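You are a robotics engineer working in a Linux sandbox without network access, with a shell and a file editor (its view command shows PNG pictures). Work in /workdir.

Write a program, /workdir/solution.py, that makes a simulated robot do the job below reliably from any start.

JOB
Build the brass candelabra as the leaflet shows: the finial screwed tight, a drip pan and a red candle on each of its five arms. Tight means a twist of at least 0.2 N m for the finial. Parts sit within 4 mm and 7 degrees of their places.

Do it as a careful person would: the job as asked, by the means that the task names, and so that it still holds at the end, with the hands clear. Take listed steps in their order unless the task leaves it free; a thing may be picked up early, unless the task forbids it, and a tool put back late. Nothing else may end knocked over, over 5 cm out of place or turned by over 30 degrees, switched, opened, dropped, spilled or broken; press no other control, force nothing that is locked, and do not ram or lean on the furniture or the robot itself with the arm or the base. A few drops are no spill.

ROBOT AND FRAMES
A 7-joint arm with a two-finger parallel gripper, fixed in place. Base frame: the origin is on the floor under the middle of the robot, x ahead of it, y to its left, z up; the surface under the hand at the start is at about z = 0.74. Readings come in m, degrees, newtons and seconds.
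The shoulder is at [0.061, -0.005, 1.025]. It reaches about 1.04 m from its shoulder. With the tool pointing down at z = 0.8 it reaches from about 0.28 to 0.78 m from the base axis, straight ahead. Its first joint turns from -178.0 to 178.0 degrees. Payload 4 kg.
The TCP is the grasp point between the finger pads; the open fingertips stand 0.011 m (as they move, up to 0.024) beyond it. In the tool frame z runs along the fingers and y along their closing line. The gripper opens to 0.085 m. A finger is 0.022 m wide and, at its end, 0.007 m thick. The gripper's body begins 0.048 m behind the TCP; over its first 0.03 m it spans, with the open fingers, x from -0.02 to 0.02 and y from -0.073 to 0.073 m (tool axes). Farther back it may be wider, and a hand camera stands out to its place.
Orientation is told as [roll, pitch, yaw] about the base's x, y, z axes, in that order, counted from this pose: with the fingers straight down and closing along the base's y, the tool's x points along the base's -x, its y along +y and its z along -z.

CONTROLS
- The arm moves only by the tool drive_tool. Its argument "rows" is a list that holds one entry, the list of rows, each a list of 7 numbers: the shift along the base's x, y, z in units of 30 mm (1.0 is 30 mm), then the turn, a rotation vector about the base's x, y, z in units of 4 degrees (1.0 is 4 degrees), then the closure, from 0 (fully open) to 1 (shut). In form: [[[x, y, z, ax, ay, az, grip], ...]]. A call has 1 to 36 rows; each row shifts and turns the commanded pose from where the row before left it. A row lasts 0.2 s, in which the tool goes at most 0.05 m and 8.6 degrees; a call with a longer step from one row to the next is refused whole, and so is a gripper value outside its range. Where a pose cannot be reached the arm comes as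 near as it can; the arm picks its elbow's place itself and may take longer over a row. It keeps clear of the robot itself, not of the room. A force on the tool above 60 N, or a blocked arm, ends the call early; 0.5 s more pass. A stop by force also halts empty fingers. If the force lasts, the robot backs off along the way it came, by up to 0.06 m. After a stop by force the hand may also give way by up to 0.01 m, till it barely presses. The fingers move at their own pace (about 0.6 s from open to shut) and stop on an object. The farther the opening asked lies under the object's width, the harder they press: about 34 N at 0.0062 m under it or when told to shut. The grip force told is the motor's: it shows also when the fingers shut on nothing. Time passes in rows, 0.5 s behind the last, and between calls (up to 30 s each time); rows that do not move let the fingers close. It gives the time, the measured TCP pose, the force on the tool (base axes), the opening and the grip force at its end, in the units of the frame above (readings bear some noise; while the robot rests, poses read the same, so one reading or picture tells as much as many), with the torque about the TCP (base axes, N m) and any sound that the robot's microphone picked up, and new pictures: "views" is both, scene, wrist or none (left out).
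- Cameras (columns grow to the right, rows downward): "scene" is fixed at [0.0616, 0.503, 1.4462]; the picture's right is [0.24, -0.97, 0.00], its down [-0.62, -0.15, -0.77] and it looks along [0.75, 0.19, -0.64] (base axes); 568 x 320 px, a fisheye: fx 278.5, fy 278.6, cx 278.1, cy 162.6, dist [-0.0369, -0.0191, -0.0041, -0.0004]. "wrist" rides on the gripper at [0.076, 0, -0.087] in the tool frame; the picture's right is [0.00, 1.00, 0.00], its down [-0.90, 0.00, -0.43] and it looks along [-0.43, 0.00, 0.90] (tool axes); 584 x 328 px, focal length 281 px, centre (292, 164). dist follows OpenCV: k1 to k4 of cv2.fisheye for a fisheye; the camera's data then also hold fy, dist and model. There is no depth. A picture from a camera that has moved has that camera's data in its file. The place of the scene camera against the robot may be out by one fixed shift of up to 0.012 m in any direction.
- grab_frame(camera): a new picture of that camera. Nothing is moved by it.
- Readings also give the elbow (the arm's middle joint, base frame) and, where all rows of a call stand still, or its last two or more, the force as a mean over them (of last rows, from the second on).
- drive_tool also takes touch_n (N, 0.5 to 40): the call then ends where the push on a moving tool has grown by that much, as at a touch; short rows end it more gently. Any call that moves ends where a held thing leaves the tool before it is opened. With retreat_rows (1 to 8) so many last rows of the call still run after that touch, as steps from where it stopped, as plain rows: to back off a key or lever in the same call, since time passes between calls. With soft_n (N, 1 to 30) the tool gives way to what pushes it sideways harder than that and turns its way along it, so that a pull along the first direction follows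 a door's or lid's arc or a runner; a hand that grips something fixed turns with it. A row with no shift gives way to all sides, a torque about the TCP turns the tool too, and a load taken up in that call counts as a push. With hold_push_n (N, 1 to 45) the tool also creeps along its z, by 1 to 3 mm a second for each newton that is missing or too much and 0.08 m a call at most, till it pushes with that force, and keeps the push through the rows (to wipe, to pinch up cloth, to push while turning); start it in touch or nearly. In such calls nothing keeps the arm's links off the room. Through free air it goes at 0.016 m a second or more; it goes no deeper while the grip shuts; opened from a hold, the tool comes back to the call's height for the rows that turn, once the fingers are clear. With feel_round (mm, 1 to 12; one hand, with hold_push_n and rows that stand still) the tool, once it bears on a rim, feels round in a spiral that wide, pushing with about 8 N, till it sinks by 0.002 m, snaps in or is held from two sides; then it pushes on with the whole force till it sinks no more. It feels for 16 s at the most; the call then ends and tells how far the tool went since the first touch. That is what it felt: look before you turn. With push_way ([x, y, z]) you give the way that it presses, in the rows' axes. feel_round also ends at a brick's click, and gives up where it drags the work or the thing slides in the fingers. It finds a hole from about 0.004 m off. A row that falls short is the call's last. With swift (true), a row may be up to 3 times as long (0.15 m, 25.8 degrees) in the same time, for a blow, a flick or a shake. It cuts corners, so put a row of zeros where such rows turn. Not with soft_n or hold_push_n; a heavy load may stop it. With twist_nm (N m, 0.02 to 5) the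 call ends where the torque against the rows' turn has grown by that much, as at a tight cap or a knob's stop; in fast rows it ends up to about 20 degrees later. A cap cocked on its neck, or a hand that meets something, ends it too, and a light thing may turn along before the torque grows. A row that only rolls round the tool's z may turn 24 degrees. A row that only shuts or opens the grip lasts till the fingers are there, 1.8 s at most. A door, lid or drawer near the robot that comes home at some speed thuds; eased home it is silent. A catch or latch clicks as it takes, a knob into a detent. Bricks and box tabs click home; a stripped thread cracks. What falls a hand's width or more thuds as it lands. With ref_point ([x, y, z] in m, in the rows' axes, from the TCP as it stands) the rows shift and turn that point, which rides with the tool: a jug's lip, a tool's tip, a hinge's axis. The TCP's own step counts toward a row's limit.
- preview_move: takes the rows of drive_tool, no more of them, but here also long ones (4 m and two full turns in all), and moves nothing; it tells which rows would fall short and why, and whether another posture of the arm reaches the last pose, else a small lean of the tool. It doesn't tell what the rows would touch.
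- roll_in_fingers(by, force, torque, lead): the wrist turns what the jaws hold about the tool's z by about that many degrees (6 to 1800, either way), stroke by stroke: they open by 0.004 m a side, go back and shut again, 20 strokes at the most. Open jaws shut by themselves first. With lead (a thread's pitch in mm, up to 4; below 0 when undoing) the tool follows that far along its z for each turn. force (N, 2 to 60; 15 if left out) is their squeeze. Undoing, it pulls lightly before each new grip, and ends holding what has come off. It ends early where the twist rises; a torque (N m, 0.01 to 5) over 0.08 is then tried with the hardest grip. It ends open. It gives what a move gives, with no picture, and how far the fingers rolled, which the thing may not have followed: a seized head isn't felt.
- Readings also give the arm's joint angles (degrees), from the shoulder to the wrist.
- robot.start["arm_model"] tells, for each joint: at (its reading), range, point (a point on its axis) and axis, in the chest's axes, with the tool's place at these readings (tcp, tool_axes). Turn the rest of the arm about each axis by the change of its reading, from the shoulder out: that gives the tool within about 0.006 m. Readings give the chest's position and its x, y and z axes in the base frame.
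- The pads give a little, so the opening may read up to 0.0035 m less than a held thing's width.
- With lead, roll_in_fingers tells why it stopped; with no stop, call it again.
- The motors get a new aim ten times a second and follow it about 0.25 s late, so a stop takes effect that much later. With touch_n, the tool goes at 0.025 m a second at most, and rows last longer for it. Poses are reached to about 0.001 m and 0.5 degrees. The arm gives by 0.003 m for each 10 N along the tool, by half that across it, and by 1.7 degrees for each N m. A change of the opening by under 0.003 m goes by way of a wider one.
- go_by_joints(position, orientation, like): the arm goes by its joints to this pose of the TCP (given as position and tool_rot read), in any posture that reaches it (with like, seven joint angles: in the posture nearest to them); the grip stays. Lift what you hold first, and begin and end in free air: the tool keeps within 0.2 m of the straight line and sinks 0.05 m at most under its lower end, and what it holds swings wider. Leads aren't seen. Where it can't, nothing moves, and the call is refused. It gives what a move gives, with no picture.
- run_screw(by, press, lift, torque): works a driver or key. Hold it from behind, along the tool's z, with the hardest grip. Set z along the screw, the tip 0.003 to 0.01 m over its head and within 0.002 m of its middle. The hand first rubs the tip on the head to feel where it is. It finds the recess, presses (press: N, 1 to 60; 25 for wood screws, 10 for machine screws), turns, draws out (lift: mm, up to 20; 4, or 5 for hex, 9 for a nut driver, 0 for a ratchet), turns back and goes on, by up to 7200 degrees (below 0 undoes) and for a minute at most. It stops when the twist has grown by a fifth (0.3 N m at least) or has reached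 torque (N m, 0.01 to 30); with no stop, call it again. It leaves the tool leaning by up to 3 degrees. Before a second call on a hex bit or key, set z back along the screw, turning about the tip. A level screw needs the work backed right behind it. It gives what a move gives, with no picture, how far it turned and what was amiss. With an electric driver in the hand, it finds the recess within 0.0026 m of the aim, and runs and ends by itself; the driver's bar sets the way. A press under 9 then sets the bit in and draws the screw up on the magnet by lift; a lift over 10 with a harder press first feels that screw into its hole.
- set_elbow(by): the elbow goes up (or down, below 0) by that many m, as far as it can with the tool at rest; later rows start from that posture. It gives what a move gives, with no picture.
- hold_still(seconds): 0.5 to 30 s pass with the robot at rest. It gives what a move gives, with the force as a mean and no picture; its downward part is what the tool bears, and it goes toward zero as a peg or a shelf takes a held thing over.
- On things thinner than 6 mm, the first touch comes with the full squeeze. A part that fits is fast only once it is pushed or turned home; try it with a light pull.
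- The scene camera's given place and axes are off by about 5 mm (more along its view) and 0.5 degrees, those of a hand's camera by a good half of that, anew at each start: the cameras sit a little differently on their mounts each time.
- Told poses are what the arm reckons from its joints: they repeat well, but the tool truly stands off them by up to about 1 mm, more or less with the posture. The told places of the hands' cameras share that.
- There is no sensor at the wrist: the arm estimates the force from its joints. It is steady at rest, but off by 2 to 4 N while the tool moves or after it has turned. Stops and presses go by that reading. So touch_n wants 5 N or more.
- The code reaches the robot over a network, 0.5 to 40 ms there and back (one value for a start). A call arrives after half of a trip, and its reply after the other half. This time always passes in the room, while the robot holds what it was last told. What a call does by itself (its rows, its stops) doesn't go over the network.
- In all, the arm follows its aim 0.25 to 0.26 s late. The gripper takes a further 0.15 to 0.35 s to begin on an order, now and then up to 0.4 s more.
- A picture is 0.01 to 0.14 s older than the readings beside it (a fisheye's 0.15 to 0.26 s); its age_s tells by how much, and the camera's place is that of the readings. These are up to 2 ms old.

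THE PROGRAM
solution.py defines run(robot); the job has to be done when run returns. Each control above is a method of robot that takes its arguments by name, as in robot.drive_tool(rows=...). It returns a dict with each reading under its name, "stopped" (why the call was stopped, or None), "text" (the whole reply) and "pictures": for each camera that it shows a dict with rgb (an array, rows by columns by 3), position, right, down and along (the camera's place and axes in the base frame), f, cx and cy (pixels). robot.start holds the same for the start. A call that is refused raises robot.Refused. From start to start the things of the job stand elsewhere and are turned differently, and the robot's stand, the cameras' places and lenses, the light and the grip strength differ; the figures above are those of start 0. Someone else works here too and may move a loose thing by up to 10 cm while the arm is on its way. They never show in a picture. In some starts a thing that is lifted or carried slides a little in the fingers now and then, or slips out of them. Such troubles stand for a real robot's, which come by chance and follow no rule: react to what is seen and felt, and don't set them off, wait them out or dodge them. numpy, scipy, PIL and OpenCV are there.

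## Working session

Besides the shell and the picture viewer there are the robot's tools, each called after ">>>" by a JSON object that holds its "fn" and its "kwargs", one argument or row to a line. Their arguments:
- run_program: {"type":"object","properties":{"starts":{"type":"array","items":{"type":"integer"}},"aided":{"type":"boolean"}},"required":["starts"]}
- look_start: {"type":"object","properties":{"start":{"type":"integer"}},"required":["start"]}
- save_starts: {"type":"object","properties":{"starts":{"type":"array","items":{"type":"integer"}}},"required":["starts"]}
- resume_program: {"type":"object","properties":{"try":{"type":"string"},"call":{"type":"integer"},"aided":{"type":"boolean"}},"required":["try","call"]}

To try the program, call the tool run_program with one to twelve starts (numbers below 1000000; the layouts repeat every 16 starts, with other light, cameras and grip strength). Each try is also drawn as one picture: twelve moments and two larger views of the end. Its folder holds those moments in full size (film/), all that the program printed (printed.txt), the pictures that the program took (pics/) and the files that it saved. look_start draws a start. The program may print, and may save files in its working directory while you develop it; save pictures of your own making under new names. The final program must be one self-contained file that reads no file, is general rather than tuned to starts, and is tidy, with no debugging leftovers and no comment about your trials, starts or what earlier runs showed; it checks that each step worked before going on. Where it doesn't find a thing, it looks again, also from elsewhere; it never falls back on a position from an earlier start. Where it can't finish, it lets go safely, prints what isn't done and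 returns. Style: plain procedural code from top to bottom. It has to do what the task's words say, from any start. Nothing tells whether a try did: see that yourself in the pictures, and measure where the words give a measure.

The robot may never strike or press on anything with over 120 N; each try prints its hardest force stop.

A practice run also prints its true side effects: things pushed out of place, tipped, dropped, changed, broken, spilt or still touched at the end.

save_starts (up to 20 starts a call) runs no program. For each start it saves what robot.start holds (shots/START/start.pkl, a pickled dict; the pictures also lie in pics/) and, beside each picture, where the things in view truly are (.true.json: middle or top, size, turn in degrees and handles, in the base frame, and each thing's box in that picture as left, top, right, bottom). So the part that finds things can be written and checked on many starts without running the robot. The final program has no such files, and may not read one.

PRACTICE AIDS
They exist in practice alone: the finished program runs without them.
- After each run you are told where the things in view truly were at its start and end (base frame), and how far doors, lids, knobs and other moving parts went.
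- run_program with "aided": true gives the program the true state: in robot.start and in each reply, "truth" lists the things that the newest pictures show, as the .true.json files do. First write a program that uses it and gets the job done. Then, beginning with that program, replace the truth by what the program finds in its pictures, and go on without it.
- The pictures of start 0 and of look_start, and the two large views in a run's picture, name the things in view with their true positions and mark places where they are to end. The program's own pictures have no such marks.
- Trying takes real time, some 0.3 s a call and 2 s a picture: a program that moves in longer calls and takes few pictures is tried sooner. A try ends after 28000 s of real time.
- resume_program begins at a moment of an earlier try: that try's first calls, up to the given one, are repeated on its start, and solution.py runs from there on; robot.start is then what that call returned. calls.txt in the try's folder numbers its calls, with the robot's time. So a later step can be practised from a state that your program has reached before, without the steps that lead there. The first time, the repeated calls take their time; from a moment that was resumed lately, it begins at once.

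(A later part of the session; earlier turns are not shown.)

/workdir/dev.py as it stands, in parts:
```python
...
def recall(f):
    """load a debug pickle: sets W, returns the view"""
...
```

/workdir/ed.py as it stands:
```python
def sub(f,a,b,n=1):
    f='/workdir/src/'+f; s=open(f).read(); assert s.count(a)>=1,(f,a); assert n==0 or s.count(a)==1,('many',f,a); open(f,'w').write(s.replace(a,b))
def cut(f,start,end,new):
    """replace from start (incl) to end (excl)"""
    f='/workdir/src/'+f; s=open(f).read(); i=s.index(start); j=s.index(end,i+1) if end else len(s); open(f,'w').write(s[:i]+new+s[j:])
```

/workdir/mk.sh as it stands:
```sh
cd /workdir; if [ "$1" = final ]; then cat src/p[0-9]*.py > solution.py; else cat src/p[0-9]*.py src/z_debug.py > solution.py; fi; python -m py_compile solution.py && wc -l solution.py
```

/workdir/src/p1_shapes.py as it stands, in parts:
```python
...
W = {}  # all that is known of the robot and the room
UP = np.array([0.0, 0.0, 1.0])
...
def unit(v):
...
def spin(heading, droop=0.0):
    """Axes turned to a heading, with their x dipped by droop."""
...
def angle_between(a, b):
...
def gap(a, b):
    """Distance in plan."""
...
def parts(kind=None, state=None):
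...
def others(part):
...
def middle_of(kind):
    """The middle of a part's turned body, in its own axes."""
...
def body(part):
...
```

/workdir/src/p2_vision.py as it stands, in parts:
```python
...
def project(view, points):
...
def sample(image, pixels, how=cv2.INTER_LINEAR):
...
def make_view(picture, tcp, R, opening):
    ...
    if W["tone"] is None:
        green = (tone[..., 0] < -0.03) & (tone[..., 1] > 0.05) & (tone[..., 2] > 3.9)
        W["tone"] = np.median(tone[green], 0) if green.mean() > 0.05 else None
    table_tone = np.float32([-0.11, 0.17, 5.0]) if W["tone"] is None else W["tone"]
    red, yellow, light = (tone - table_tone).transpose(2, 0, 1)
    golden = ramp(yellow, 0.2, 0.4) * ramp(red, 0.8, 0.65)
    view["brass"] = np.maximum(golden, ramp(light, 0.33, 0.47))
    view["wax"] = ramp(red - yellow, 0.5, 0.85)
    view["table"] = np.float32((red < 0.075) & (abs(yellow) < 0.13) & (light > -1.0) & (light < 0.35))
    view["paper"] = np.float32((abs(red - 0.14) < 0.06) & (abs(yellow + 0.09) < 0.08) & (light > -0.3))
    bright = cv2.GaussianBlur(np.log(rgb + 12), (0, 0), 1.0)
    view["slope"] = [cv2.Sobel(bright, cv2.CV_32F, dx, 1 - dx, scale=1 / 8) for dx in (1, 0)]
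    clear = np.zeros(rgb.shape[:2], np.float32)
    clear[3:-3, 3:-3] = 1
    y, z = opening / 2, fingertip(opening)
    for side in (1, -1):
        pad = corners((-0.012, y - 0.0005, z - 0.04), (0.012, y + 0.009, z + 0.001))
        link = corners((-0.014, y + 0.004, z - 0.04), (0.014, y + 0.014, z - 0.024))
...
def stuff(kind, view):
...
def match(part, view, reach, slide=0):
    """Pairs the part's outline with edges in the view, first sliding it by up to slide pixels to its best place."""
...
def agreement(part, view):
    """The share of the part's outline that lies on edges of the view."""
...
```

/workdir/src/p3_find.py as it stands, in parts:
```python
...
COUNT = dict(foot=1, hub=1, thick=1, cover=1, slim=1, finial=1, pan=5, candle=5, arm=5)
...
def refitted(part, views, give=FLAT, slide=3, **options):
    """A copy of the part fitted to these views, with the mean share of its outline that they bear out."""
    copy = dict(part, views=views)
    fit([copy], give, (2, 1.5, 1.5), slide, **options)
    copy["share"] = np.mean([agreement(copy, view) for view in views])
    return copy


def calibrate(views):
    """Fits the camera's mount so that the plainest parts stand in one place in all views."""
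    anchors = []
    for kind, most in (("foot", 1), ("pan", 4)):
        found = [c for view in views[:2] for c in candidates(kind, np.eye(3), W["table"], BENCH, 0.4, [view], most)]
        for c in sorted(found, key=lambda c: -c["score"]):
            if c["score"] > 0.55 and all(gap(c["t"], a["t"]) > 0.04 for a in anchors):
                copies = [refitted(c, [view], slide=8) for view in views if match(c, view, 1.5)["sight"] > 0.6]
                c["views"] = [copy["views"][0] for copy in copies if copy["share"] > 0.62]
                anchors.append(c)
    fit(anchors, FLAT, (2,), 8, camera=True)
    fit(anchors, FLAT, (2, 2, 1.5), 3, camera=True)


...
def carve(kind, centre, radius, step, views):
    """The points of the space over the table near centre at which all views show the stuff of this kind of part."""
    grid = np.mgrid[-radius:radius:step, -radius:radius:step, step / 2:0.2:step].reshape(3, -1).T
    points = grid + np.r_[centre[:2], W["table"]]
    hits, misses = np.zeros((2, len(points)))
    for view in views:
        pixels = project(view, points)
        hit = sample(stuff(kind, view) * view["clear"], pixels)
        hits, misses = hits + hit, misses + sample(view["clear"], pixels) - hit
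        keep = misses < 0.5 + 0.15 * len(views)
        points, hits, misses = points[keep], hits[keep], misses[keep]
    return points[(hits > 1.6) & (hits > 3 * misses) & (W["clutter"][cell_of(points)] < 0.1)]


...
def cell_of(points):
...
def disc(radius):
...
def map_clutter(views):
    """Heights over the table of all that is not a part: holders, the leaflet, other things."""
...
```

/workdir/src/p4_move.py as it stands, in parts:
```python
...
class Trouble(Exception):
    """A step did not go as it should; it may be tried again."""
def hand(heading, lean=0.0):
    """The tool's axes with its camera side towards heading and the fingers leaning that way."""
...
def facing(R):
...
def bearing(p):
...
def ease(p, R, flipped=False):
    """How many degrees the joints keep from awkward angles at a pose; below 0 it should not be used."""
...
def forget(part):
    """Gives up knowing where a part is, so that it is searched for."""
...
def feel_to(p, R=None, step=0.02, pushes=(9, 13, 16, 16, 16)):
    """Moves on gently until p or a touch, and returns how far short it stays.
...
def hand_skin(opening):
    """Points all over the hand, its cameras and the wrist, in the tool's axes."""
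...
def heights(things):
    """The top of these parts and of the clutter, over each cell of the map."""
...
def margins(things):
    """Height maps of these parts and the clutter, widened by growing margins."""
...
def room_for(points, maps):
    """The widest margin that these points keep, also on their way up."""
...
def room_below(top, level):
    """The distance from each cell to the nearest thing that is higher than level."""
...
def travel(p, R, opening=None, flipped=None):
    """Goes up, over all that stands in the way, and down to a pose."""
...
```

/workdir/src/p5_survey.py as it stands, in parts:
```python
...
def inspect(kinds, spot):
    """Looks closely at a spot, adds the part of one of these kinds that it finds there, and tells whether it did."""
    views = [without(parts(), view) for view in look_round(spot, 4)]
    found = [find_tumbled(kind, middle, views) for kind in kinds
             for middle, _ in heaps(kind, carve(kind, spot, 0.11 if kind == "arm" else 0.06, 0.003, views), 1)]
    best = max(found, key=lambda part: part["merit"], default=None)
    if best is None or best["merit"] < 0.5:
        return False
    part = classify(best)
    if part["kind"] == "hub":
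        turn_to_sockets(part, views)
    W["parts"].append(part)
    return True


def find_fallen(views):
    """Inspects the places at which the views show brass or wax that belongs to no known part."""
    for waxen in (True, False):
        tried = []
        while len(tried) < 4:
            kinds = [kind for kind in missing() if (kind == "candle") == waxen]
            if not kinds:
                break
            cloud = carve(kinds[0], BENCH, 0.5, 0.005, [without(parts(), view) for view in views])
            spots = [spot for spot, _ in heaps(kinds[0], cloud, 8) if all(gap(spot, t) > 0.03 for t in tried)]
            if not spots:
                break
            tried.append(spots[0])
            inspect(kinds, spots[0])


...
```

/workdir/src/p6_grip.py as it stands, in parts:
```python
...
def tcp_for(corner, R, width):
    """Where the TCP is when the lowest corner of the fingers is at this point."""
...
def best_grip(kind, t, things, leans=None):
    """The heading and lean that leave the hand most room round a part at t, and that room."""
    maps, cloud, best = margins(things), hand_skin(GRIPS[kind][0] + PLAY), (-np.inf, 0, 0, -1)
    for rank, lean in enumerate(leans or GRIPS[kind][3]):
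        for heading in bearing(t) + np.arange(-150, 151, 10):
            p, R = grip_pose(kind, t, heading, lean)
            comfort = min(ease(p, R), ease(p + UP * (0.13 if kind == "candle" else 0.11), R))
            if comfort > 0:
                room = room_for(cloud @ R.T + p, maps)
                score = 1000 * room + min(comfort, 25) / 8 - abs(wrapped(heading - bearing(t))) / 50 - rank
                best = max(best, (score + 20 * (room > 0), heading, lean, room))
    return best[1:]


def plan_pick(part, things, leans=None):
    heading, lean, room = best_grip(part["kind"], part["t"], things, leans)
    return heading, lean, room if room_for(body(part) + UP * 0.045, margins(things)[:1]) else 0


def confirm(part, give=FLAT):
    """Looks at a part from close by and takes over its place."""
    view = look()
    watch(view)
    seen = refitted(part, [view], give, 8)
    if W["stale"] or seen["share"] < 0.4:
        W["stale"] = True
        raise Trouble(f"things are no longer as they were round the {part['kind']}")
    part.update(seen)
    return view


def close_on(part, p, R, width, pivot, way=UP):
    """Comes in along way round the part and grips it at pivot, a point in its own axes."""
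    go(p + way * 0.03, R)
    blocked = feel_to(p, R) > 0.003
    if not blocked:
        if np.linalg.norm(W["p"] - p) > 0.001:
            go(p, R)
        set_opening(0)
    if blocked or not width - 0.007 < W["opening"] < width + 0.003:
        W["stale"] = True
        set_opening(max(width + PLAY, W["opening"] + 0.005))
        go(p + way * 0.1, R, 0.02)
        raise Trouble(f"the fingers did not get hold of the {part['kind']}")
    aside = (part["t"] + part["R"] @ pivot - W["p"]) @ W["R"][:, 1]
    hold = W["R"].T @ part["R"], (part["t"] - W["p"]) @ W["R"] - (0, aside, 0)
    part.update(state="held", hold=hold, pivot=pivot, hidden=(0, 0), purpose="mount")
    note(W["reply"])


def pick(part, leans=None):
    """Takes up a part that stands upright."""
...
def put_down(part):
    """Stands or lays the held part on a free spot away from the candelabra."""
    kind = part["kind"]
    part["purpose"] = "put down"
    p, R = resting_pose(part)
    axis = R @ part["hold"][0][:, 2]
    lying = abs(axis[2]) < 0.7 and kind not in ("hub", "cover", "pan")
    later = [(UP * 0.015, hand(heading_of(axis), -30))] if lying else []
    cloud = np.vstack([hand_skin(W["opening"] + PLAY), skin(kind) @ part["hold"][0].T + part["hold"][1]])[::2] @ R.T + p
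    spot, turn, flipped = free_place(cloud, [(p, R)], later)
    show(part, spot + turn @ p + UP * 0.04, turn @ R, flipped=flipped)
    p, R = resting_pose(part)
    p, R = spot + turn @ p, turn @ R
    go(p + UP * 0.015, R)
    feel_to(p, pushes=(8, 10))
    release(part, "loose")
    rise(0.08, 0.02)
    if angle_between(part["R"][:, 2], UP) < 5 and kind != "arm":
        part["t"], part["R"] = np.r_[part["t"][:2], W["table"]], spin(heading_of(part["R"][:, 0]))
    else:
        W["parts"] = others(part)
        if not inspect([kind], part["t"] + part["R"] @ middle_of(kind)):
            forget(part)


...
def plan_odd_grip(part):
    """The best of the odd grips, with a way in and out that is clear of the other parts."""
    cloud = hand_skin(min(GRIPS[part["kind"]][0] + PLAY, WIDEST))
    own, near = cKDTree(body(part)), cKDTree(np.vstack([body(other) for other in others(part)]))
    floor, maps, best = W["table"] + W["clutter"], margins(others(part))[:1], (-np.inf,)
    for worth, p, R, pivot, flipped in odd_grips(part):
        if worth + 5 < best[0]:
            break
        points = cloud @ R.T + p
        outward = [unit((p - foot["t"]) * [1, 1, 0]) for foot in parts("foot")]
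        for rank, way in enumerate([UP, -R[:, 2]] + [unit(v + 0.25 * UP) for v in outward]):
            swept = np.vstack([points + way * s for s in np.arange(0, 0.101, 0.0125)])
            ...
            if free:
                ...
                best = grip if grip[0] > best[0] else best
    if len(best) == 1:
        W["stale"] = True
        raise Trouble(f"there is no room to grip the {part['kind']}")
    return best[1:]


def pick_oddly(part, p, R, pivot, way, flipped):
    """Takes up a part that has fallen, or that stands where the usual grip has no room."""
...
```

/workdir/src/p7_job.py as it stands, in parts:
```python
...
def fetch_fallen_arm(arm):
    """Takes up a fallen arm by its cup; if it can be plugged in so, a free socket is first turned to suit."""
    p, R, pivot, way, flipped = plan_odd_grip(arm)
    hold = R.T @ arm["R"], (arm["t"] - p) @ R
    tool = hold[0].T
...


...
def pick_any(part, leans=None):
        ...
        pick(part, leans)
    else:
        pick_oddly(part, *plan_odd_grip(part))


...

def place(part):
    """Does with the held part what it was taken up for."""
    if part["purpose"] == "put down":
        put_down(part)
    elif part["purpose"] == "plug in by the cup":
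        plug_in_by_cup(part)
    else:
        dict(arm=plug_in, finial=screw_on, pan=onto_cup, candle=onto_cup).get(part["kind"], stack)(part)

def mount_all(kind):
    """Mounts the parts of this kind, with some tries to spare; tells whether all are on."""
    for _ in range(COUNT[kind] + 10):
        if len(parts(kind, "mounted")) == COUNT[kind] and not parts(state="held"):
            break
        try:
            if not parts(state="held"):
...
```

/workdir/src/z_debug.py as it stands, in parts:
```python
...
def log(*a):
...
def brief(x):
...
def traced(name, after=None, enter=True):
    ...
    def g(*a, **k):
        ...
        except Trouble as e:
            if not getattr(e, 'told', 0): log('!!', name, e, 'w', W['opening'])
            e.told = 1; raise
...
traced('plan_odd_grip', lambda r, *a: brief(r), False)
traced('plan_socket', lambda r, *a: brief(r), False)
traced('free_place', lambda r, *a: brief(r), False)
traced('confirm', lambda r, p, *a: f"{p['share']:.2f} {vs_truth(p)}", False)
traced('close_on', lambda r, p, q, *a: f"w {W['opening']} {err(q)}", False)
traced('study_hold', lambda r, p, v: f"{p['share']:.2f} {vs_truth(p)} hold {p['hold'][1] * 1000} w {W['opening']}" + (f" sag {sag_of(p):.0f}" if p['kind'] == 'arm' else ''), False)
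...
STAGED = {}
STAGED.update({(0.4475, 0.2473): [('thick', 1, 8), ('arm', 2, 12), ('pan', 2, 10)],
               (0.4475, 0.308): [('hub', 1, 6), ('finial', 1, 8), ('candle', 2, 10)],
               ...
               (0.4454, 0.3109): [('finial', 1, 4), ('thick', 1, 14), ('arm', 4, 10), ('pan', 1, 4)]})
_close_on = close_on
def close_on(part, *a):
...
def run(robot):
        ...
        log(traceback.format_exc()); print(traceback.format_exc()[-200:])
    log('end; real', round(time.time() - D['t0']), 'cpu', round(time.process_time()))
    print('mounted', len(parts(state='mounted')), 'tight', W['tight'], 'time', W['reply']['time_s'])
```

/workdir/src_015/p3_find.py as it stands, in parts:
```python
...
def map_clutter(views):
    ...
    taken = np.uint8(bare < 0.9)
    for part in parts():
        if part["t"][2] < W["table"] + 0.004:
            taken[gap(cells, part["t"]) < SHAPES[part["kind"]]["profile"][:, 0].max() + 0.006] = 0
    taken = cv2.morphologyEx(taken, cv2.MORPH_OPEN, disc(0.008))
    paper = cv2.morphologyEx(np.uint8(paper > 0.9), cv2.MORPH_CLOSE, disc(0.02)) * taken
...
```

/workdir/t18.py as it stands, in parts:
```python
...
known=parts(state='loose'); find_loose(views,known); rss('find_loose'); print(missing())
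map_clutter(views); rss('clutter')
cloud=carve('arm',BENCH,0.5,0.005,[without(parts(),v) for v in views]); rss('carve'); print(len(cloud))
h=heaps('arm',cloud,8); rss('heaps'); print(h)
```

View /workdir/v/t.png

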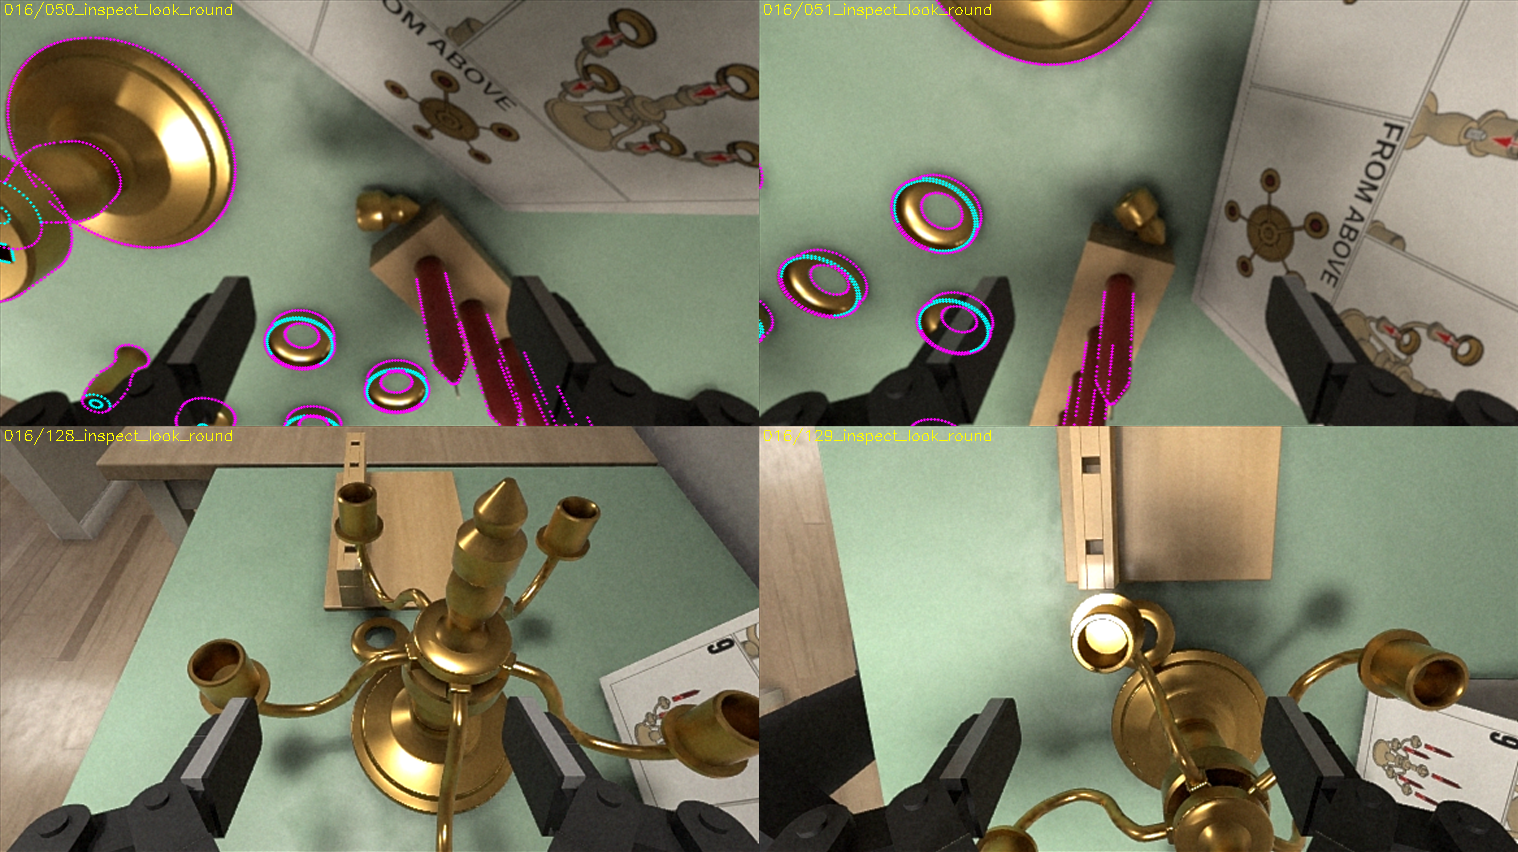

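```bash
cd /workdir; python - <<'E'
from ed import *
# memory
sub('p3_find.py','''    copy["share"] = np.mean([agreement(copy, view) for view in views])
    return copy
''','''    return dict(copy, share=np.mean([agreement(copy, view) for view in views]), views=[])
''')
sub('p3_find.py','''                copies = [refitted(c, [view], slide=8) for view in views if match(c, view, 1.5)["sight"] > 0.6]
                c["views"] = [copy["views"][0] for copy in copies if copy["share"] > 0.62]
''','''                c["views"] = [view for view in views if match(c, view, 1.5)["sight"] > 0.6 and
                              refitted(c, [view], slide=8)["share"] > 0.62]
''')
sub('p3_find.py','''    grid = np.mgrid[-radius:radius:step, -radius:radius:step, step / 2:0.2:step].reshape(3, -1).T
    points = grid + np.r_[centre[:2], W["table"]]
    hits, misses = np.zeros((2, len(points)))
    for view in views:
        pixels = project(view, points)
        hit = sample(stuff(kind, view) * view["clear"], pixels)
        hits, misses = hits + hit, misses + sample(view["clear"], pixels) - hit
        keep = misses < 0.5 + 0.15 * len(views)
        points, hits, misses = points[keep], hits[keep], misses[keep]
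    return points[(hits > 1.6) & (hits > 3 * misses) & (W["clutter"][cell_of(points)] < 0.1)]
''','''    grid, cloud = np.mgrid[-radius:radius:step, -radius:radius:step, 0:1].reshape(3, -1).T, []
    for height in np.arange(step / 2, 0.2, step):
        points = grid + np.r_[centre[:2], W["table"] + height]
        hits, misses = np.zeros((2, len(points)))
        for view in views:
            pixels = project(view, points)
            clear = sample(view["clear"], pixels)
            hit = sample(stuff(kind, view), pixels) * clear
            hits, misses = hits + hit, misses + clear - hit
        solid_there = (hits > 1.6) & (hits > 3 * misses) & (misses < 0.5 + 0.15 * len(views))
        cloud.append(points[solid_there & (W["clutter"][cell_of(points)] < 0.1)])
    return np.vstack(cloud)
''')
sub('p5_survey.py','''    W["parts"].append(part)
    return True
''','''    W["parts"].append(dict(part, views=[]))
    return True
''')
sub('p5_survey.py','''    map_clutter(views)
''','''    for part in parts():
        part["views"] = []
    map_clutter(views)
''')
sub('p2_vision.py','''    view["table"] = np.float32((red''','''    view["table"] = np.uint8((red''')
sub('p2_vision.py','''    view["paper"] = np.float32((abs''','''    view["paper"] = np.uint8((abs''')
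# rake
sub('p6_grip.py','''    if len(best) == 1:
        W["stale"] = True
        raise Trouble(f"there is no room to grip the {part['kind']}")
    return best[1:]
''','''    return best[1:]


def pushes_for(part, near, floor):
    """Shifts along the table that leave the part more room and in easier reach, with their gain."""
    points, middle = body(part), part["t"] + part["R"] @ middle_of(part["kind"])
    shifts = np.array([np.zeros(3)] + [spin(a)[:, 0] * far for a in range(0, 360, 15) for far in (0.03, 0.05, 0.08)])
    worth = np.minimum(room_below(heights(others(part)), -0.01)[cell_of(middle + shifts)], 0.07)
    worth -= np.maximum(abs(gap(middle + shifts, W["shoulder"]) - 0.51) - 0.13, 0)
    tight, found = min(near.query(points)[0].min(), 0.003), []
    for shift, gain in zip(shifts, worth - worth[0]):
        swept = np.vstack([points + shift * s for s in (0.25, 0.5, 0.75, 1)])
        if gain > 0.005 and (swept[:, 2] > floor[cell_of(swept)] - 0.004).mean() > 0.99 and \\
                near.query(swept, distance_upper_bound=0.004)[0].min() >= tight:
            found.append((gain, shift))
    return found


def plan_push(part):
    """A way for the shut fingers to push the part into the open: their pose, their shift, and their way in and out."""
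    cloud, middle = hand_skin(0)[::2], part["t"] + part["R"] @ middle_of(part["kind"])
    near, maps = cKDTree(np.vstack([body(other) for other in others(part)])), margins(others(part))[:1]
    floor = W["table"] + cv2.dilate(W["clutter"], disc(0.002))
    own, options = cv2.dilate(heights([part]), disc(0.004)), []
    for (gain, shift), turn, lean, behind in itertools.product(
            pushes_for(part, near, floor), range(-120, 121, 30), (0, 20, 40, 55), np.arange(0, 0.08, 0.006)):
        R = hand(bearing(middle) + turn, lean)
        p = tcp_for(middle - unit(shift) * behind, R, 0)
        points = cloud[cloud[:, 2] > -0.03] @ R.T + p
        lift = (np.maximum(own, floor)[cell_of(points)] - points[:, 2]).max() + 0.002
        bite = max((own[cell_of(points + shift * s)] - points[:, 2] - lift).max() for s in (0.2, 0.4, 0.6))
        comfort = min(ease(p + UP * up + shift * s, R) for up, s in ((lift, 0), (lift, 1), (lift + 0.1, 0)))
        if bite > 0.003 and comfort > 0:
            options.append((gain + 3 * min(bite, 0.008) + min(comfort, 15) / 2000 - 0.3 * behind, p + UP * lift, R, shift))
    for _, p, R, shift in sorted(options, key=lambda option: -option[0]):
        for way in (UP, unit(UP - 2 * R[:, 2])):
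            steps = np.linspace(0, 1, 6)[:, None]
            path = p + np.vstack([shift * steps, way * 0.1 * steps, shift + way * 0.1 * steps])
            swept = (cloud @ R.T + path[:, None]).reshape(-1, 3)
            if (swept[:, 2] > floor[cell_of(swept)]).all() and room_for(cloud @ R.T + p + way * 0.1, maps) and \\
                    near.query(swept, distance_upper_bound=0.006)[0].min() > 0.005:
                return p, R, shift, way


def find_odd_grip(part):
    """An odd grip on the part. Where there is none, the part is pushed into the open and looked at again."""
    grip = plan_odd_grip(part)
    if grip:
        return grip
    push = plan_push(part)
    W["stale"] |= push is None
    if push:
        p, R, shift, way = push
        travel(p + way * 0.1, R, 0, False)
        if feel_to(p, pushes=(8, 10)) < 0.003:
            feel_to(p + shift, pushes=(8, 10))
        moved = (W["p"] - p) * [1, 1, 0]
        feel_to(W["p"] + way * 0.1, pushes=(10, 14))
        look_for(part, moved)
    raise Trouble(f"there was no room to grip the {part['kind']}")
''')
sub('p6_grip.py','''        W["parts"] = others(part)
        if not inspect([kind], part["t"] + part["R"] @ middle_of(kind)):
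            forget(part)
''','''        look_for(part)
''')
sub('p5_survey.py','''def find_fallen(''','''def look_for(part, moved=0.0):
    """Finds out how a part has come to rest that was let go or pushed."""
    W["parts"] = others(part)
    if not inspect([part["kind"]], part["t"] + part["R"] @ middle_of(part["kind"]) + moved):
        forget(part)


def find_fallen(''')
sub('p7_job.py','p, R, pivot, way, flipped = plan_odd_grip(arm)','p, R, pivot, way, flipped = find_odd_grip(arm)')
sub('p7_job.py','pick_oddly(part, *plan_odd_grip(part))','pick_oddly(part, *find_odd_grip(part))')
sub('p7_job.py','''    for _ in range(COUNT[kind] + 10):
        if len(parts(kind, "mounted")) == COUNT[kind] and not parts(state="held"):
            break
''','''    troubles = []
    for _ in range(COUNT[kind] + 20):
        if len(parts(kind, "mounted")) == COUNT[kind] and not parts(state="held"):
            break
''')
sub('p7_job.py','''                place(part)
        except Trouble as trouble:
            print(f"Trying again: {trouble}.")
''','''                place(part)
            troubles = []
        except Trouble as trouble:
            troubles.append(str(trouble))
            print(f"Setback: {trouble}.")
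            if troubles.count(troubles[-1]) == 5:
                break
''')
sub('z_debug.py',"traced('plan_socket'","traced('plan_push', lambda r, *a: brief(r), False)\ntraced('plan_socket'")
sub('z_debug.py',"'cpu', round(time.process_time()))","'cpu', round(time.process_time()), 'MB', __import__('resource').getrusage(0).ru_maxrss // 1024)")
E
grep -n '"table"\]\|"paper"\]' src/p*.py | grep view; python lint.py; cat > t19.py <<'E'
from dev import *
for f,kind,t,tilt,yaw in (('016_start15/052','finial',0,0,0),('016_start0/130','pan',0,0,0)):
    v=recall(f); part=[p for p in parts(state='fallen')]
    if not part: print('none'); continue
    part=part[0]; t0=time.time(); r=plan_push(part); print(part['kind'],part['t'],time.time()-t0)
    if r: print(r[0]*1000,facing(r[1]),angle_between(r[1][:,2],-UP),r[2]*1000,r[3])
    else: print([ (round(g,3),s*1000) for g,s in pushes_for(part,cKDTree(np.vstack([body(o) for o in others(part)])),W['table']+cv2.dilate(W['clutter'],disc(0.002)))])
E
python t19.py; python t18.py
```

```text
src/p2_vision.py:54:    view["table"] = np.uint8((red < 0.075) & (abs(yellow) < 0.13) & (light > -1.0) & (light < 0.35))
src/p2_vision.py:55:    view["paper"] = np.uint8((abs(red - 0.14) < 0.06) & (abs(yellow + 0.09) < 0.08) & (light > -0.3))
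src/p3_find.py:25:        found = [c for view in views[:2] for c in candidates(kind, np.eye(3), W["table"], BENCH, 0.4, [view], most)]
src/p3_find.py:173:    return clear.mean() > 0.6 and sample(view["table"], inside[clear]).mean() > 0.45
src/p3_find.py:208:        bare += sample(view["table"] * view["clear"], pixels)
src/p3_find.py:209:        paper += sample(view["paper"] * view["clear"], pixels)
src/p5_survey.py:53:        found = candidates("foot", np.eye(3), W["table"], foot["t"], 0.15, views, 3)
src/p5_survey.py:119:        p, R = viewpoint(np.r_[spot, W["table"]], heading, lean, distance)
src/p5_survey.py:158:            return refitted(new_part(kind, np.r_[part["t"][:2], W["table"] + rest]), part["views"])
unused ['run']
['aim', 'bare', 'calibrated', 'closure', 'clutter', 'dropped', 'final heading', 'fix', 'flipped', 'holders', 'lens', 'mount', 'opening', 'p', 'parts', 'reply', 'robot', 'shoulder', 'sight', 'skins', 'stale', 'table', 'tight', 'tone']
long [1548] 2080
finial [0.46 0.52 0.75] 5.536981105804443
[495.87 529.18 788.41] 110.61412223386549 0.00011459665254114654 [-77.27 -20.71   0.  ] [0. 0. 1.]
pan [0.21 0.6  0.75] 9.324734210968018
[(np.float32(0.006), array([-25.98, -15.  ,   0.  ])), (np.float32(0.02), array([-43.3, -25. ,   0. ])), (np.float32(0.013), array([-21.21, -21.21,   0.  ])), (np.float32(0.027), array([-35.36, -35.36,   0.  ])), (np.float32(0.046), array([-56.57, -56.57,   0.  ])), (np.float32(0.019), array([-15.  , -25.98,   0.  ])), (np.float32(0.034), array([-25. , -43.3,   0. ])), (np.float32(0.062), array([-40.  , -69.28,   0.  ])), (np.float32(0.047), array([-20.71, -77.27,   0.  ]))]
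import 80 peak 80 cpu 0.4
runs/016_start4/026_survey.pkl runs/016_start4/036_survey.pkl
views 206 peak 205 cpu 0.6
find_loose 207 peak 258 cpu 8.5
['arm']
clutter 218 peak 258 cpu 8.7
carve 218 peak 258 cpu 9.4
392
heaps 218 peak 258 cpu 9.4
[(array([0.3 , 0.71, 0.76]), np.int64(242)), (array([0.4 , 0.66, 0.76]), np.int64(47)), (array([0.28, 0.61, 0.76]), np.int64(36)), (array([0.28, 0.58, 0.8 ]), np.int64(18)), (array([0.51, 0.57, 0.79]), np.int64(17)), (array([0.26, 0.7 , 0.75]), np.int64(4))]
```

```bash
cd /workdir; python - <<'E'
from ed import *
sub('p6_grip.py','own, options = cv2.dilate(heights([part]), disc(0.004)), []','own, options = cv2.erode(cv2.dilate(heights([part]), disc(0.006)), disc(0.004)), []')
sub('p6_grip.py','''            options.append((gain + 3 * min(bite, 0.008) + min(comfort, 15) / 2000 - 0.3 * behind, p + UP * lift, R, shift))
''','''            worth = gain + 4 * min(bite, 0.012) + min(comfort, 15) / 2000 - 0.3 * behind
            options.append((worth, p + UP * lift, R, shift))
''')
sub('p6_grip.py','(0, 20, 40, 55), np.arange(0, 0.08, 0.006)','(0, 20, 40, 55), np.arange(-0.003, 0.08, 0.006)')
sub('p6_grip.py','range(-120, 121, 30), (0, 20','range(-120, 121, 20), (0, 20')
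E
python t19.py
```

```text
finial [0.46 0.52 0.75] 8.081939935684204
[491.48 532.02 783.74] 110.61412223386549 0.00011459665254114654 [-69.28 -40.     0.  ] [0. 0. 1.]
pan [0.21 0.6  0.75] 14.19841480255127
[(np.float32(0.006), array([-25.98, -15.  ,   0.  ])), (np.float32(0.02), array([-43.3, -25. ,   0. ])), (np.float32(0.013), array([-21.21, -21.21,   0.  ])), (np.float32(0.027), array([-35.36, -35.36,   0.  ])), (np.float32(0.046), array([-56.57, -56.57,   0.  ])), (np.float32(0.019), array([-15.  , -25.98,   0.  ])), (np.float32(0.034), array([-25. , -43.3,   0. ])), (np.float32(0.062), array([-40.  , -69.28,   0.  ])), (np.float32(0.047), array([-20.71, -77.27,   0.  ]))]
```

```bash
cd /workdir; python - <<'E'
from ed import *
cut('z_debug.py','STAGED.update(','_close_on = close_on','')
sub('z_debug.py',"traced('close_on', lambda","""_set_opening = set_opening
def set_opening(width):
    _set_opening(width)
    if width == 0 and 'close_on' in D['stack']: D['shut'] = W['opening']
traced('close_on', lambda""")
sub('z_debug.py',"log('!!', name, e, 'w', W['opening'])","log('!!', name, e, 'w', W['opening'], 'shut', D.get('shut'))")
E
python lint.py | tail -1; export OMP_NUM_THREADS=1; timeout 400 python mock.py 0 2 "slip=dict(thick=.5,slim=.5,finial=.5,candle=.15,cover=.3,hub=.3,pan=.1)" | sed 's/>> Setback: the [a-z]* slipped out of the fingers. | //g; s/ flip False//g; s/pick_oddly/odd/g; s/ 0.7[0-9]* *\]/]/g' | cut -c1-1500; rm -rf runs/015_start*/pics runs/015_start*/film; sh mk.sh
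```

```text
long [] 2081
== seed 0 start 0: drop hub tilt 180 at [0.12 0.48] | odd | put hub tilt 64 at [0.1  0.52] lean 80 flip True | put pan tilt 0 at [0.11 0.49] lean 20 | drop slim tilt 92 at [0.29 0.43] | odd | drop slim tilt 0 at [0.18 0.47] | drop pan tilt 0 at [0.3  0.29] | >> The candelabra is built. | sim 500 cpu 16 unreach 0 [] awkward 0 []
== seed 1 start 1: drop thick tilt 0 at [0.24 0.59] | put finial tilt 0 at [0.13 0.47] lean 0 | drop slim tilt 92 at [0.34 0.47] | odd | drop slim tilt 92 at [0.32 0.45] | odd | drop slim tilt 92 at [0.33 0.46] | odd | put slim tilt 0 at [0.09 0.55] lean 48 | drop slim tilt 92 at [0.1  0.61] | odd | drop slim tilt 92 at [0.08 0.59] | odd | put slim tilt 8 at [0.01 0.63] lean 70 flip True | drop candle tilt 91 at [0.5  0.34] | odd | put candle tilt 5 at [0.53 0.27] lean 85 flip True | drop candle tilt 91 at [0.53 0.18] | odd | drop candle tilt 91 at [0.59 0.27] | odd | put candle tilt 0 at [0.51 0.27] lean 84 flip True | drop candle tilt 91 at [0.56 0.22] | odd | put candle tilt 0 at [0.51 0.27] lean 84 flip True | drop candle tilt 91 at [0.58 0.26] | odd | drop candle tilt 91 at [0.54 0.28] | odd | put candle tilt 0 at [0.57 0.23] lean 84 flip True | drop candle tilt 91 at [0.75 0.31] | Traceback (most recent call last):
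  File "/workdir/mock.py", line 108, in trial
    try: G['run'](r)
         ~~~~~~~~^^^
  File "prog", line 2073, in run
  File "prog", line 2073, in <genexpr>
  File "prog", line 2025, in mount_all
  File "prog", line 1990, in fetch
  File "prog", line 1970, in pick_any
  File "prog", line 1574, in find_odd_grip
  File "prog", line 1123, in look_for
  File "/workdir/mock.py", line 71, in inspect
    q=min(L,key=lambda q:gap(q['t'],spot)); M['lost']=[x for x in M['lost'] if x is not q]; W['parts'].append(classify(q)); return True
ValueError: min() iterable argument is empty
 | sim 930 cpu 49 unreach 0 [] awkward 2 [(['put_down', 'travel'], array([  79.,   32.,    0.,   92., -165.,  -52.,  103.])), (['put_down', 'travel'], array([  22.,   28.,    0.,   95.,  169.,  -48., -130.]))]
2197 solution.py
```

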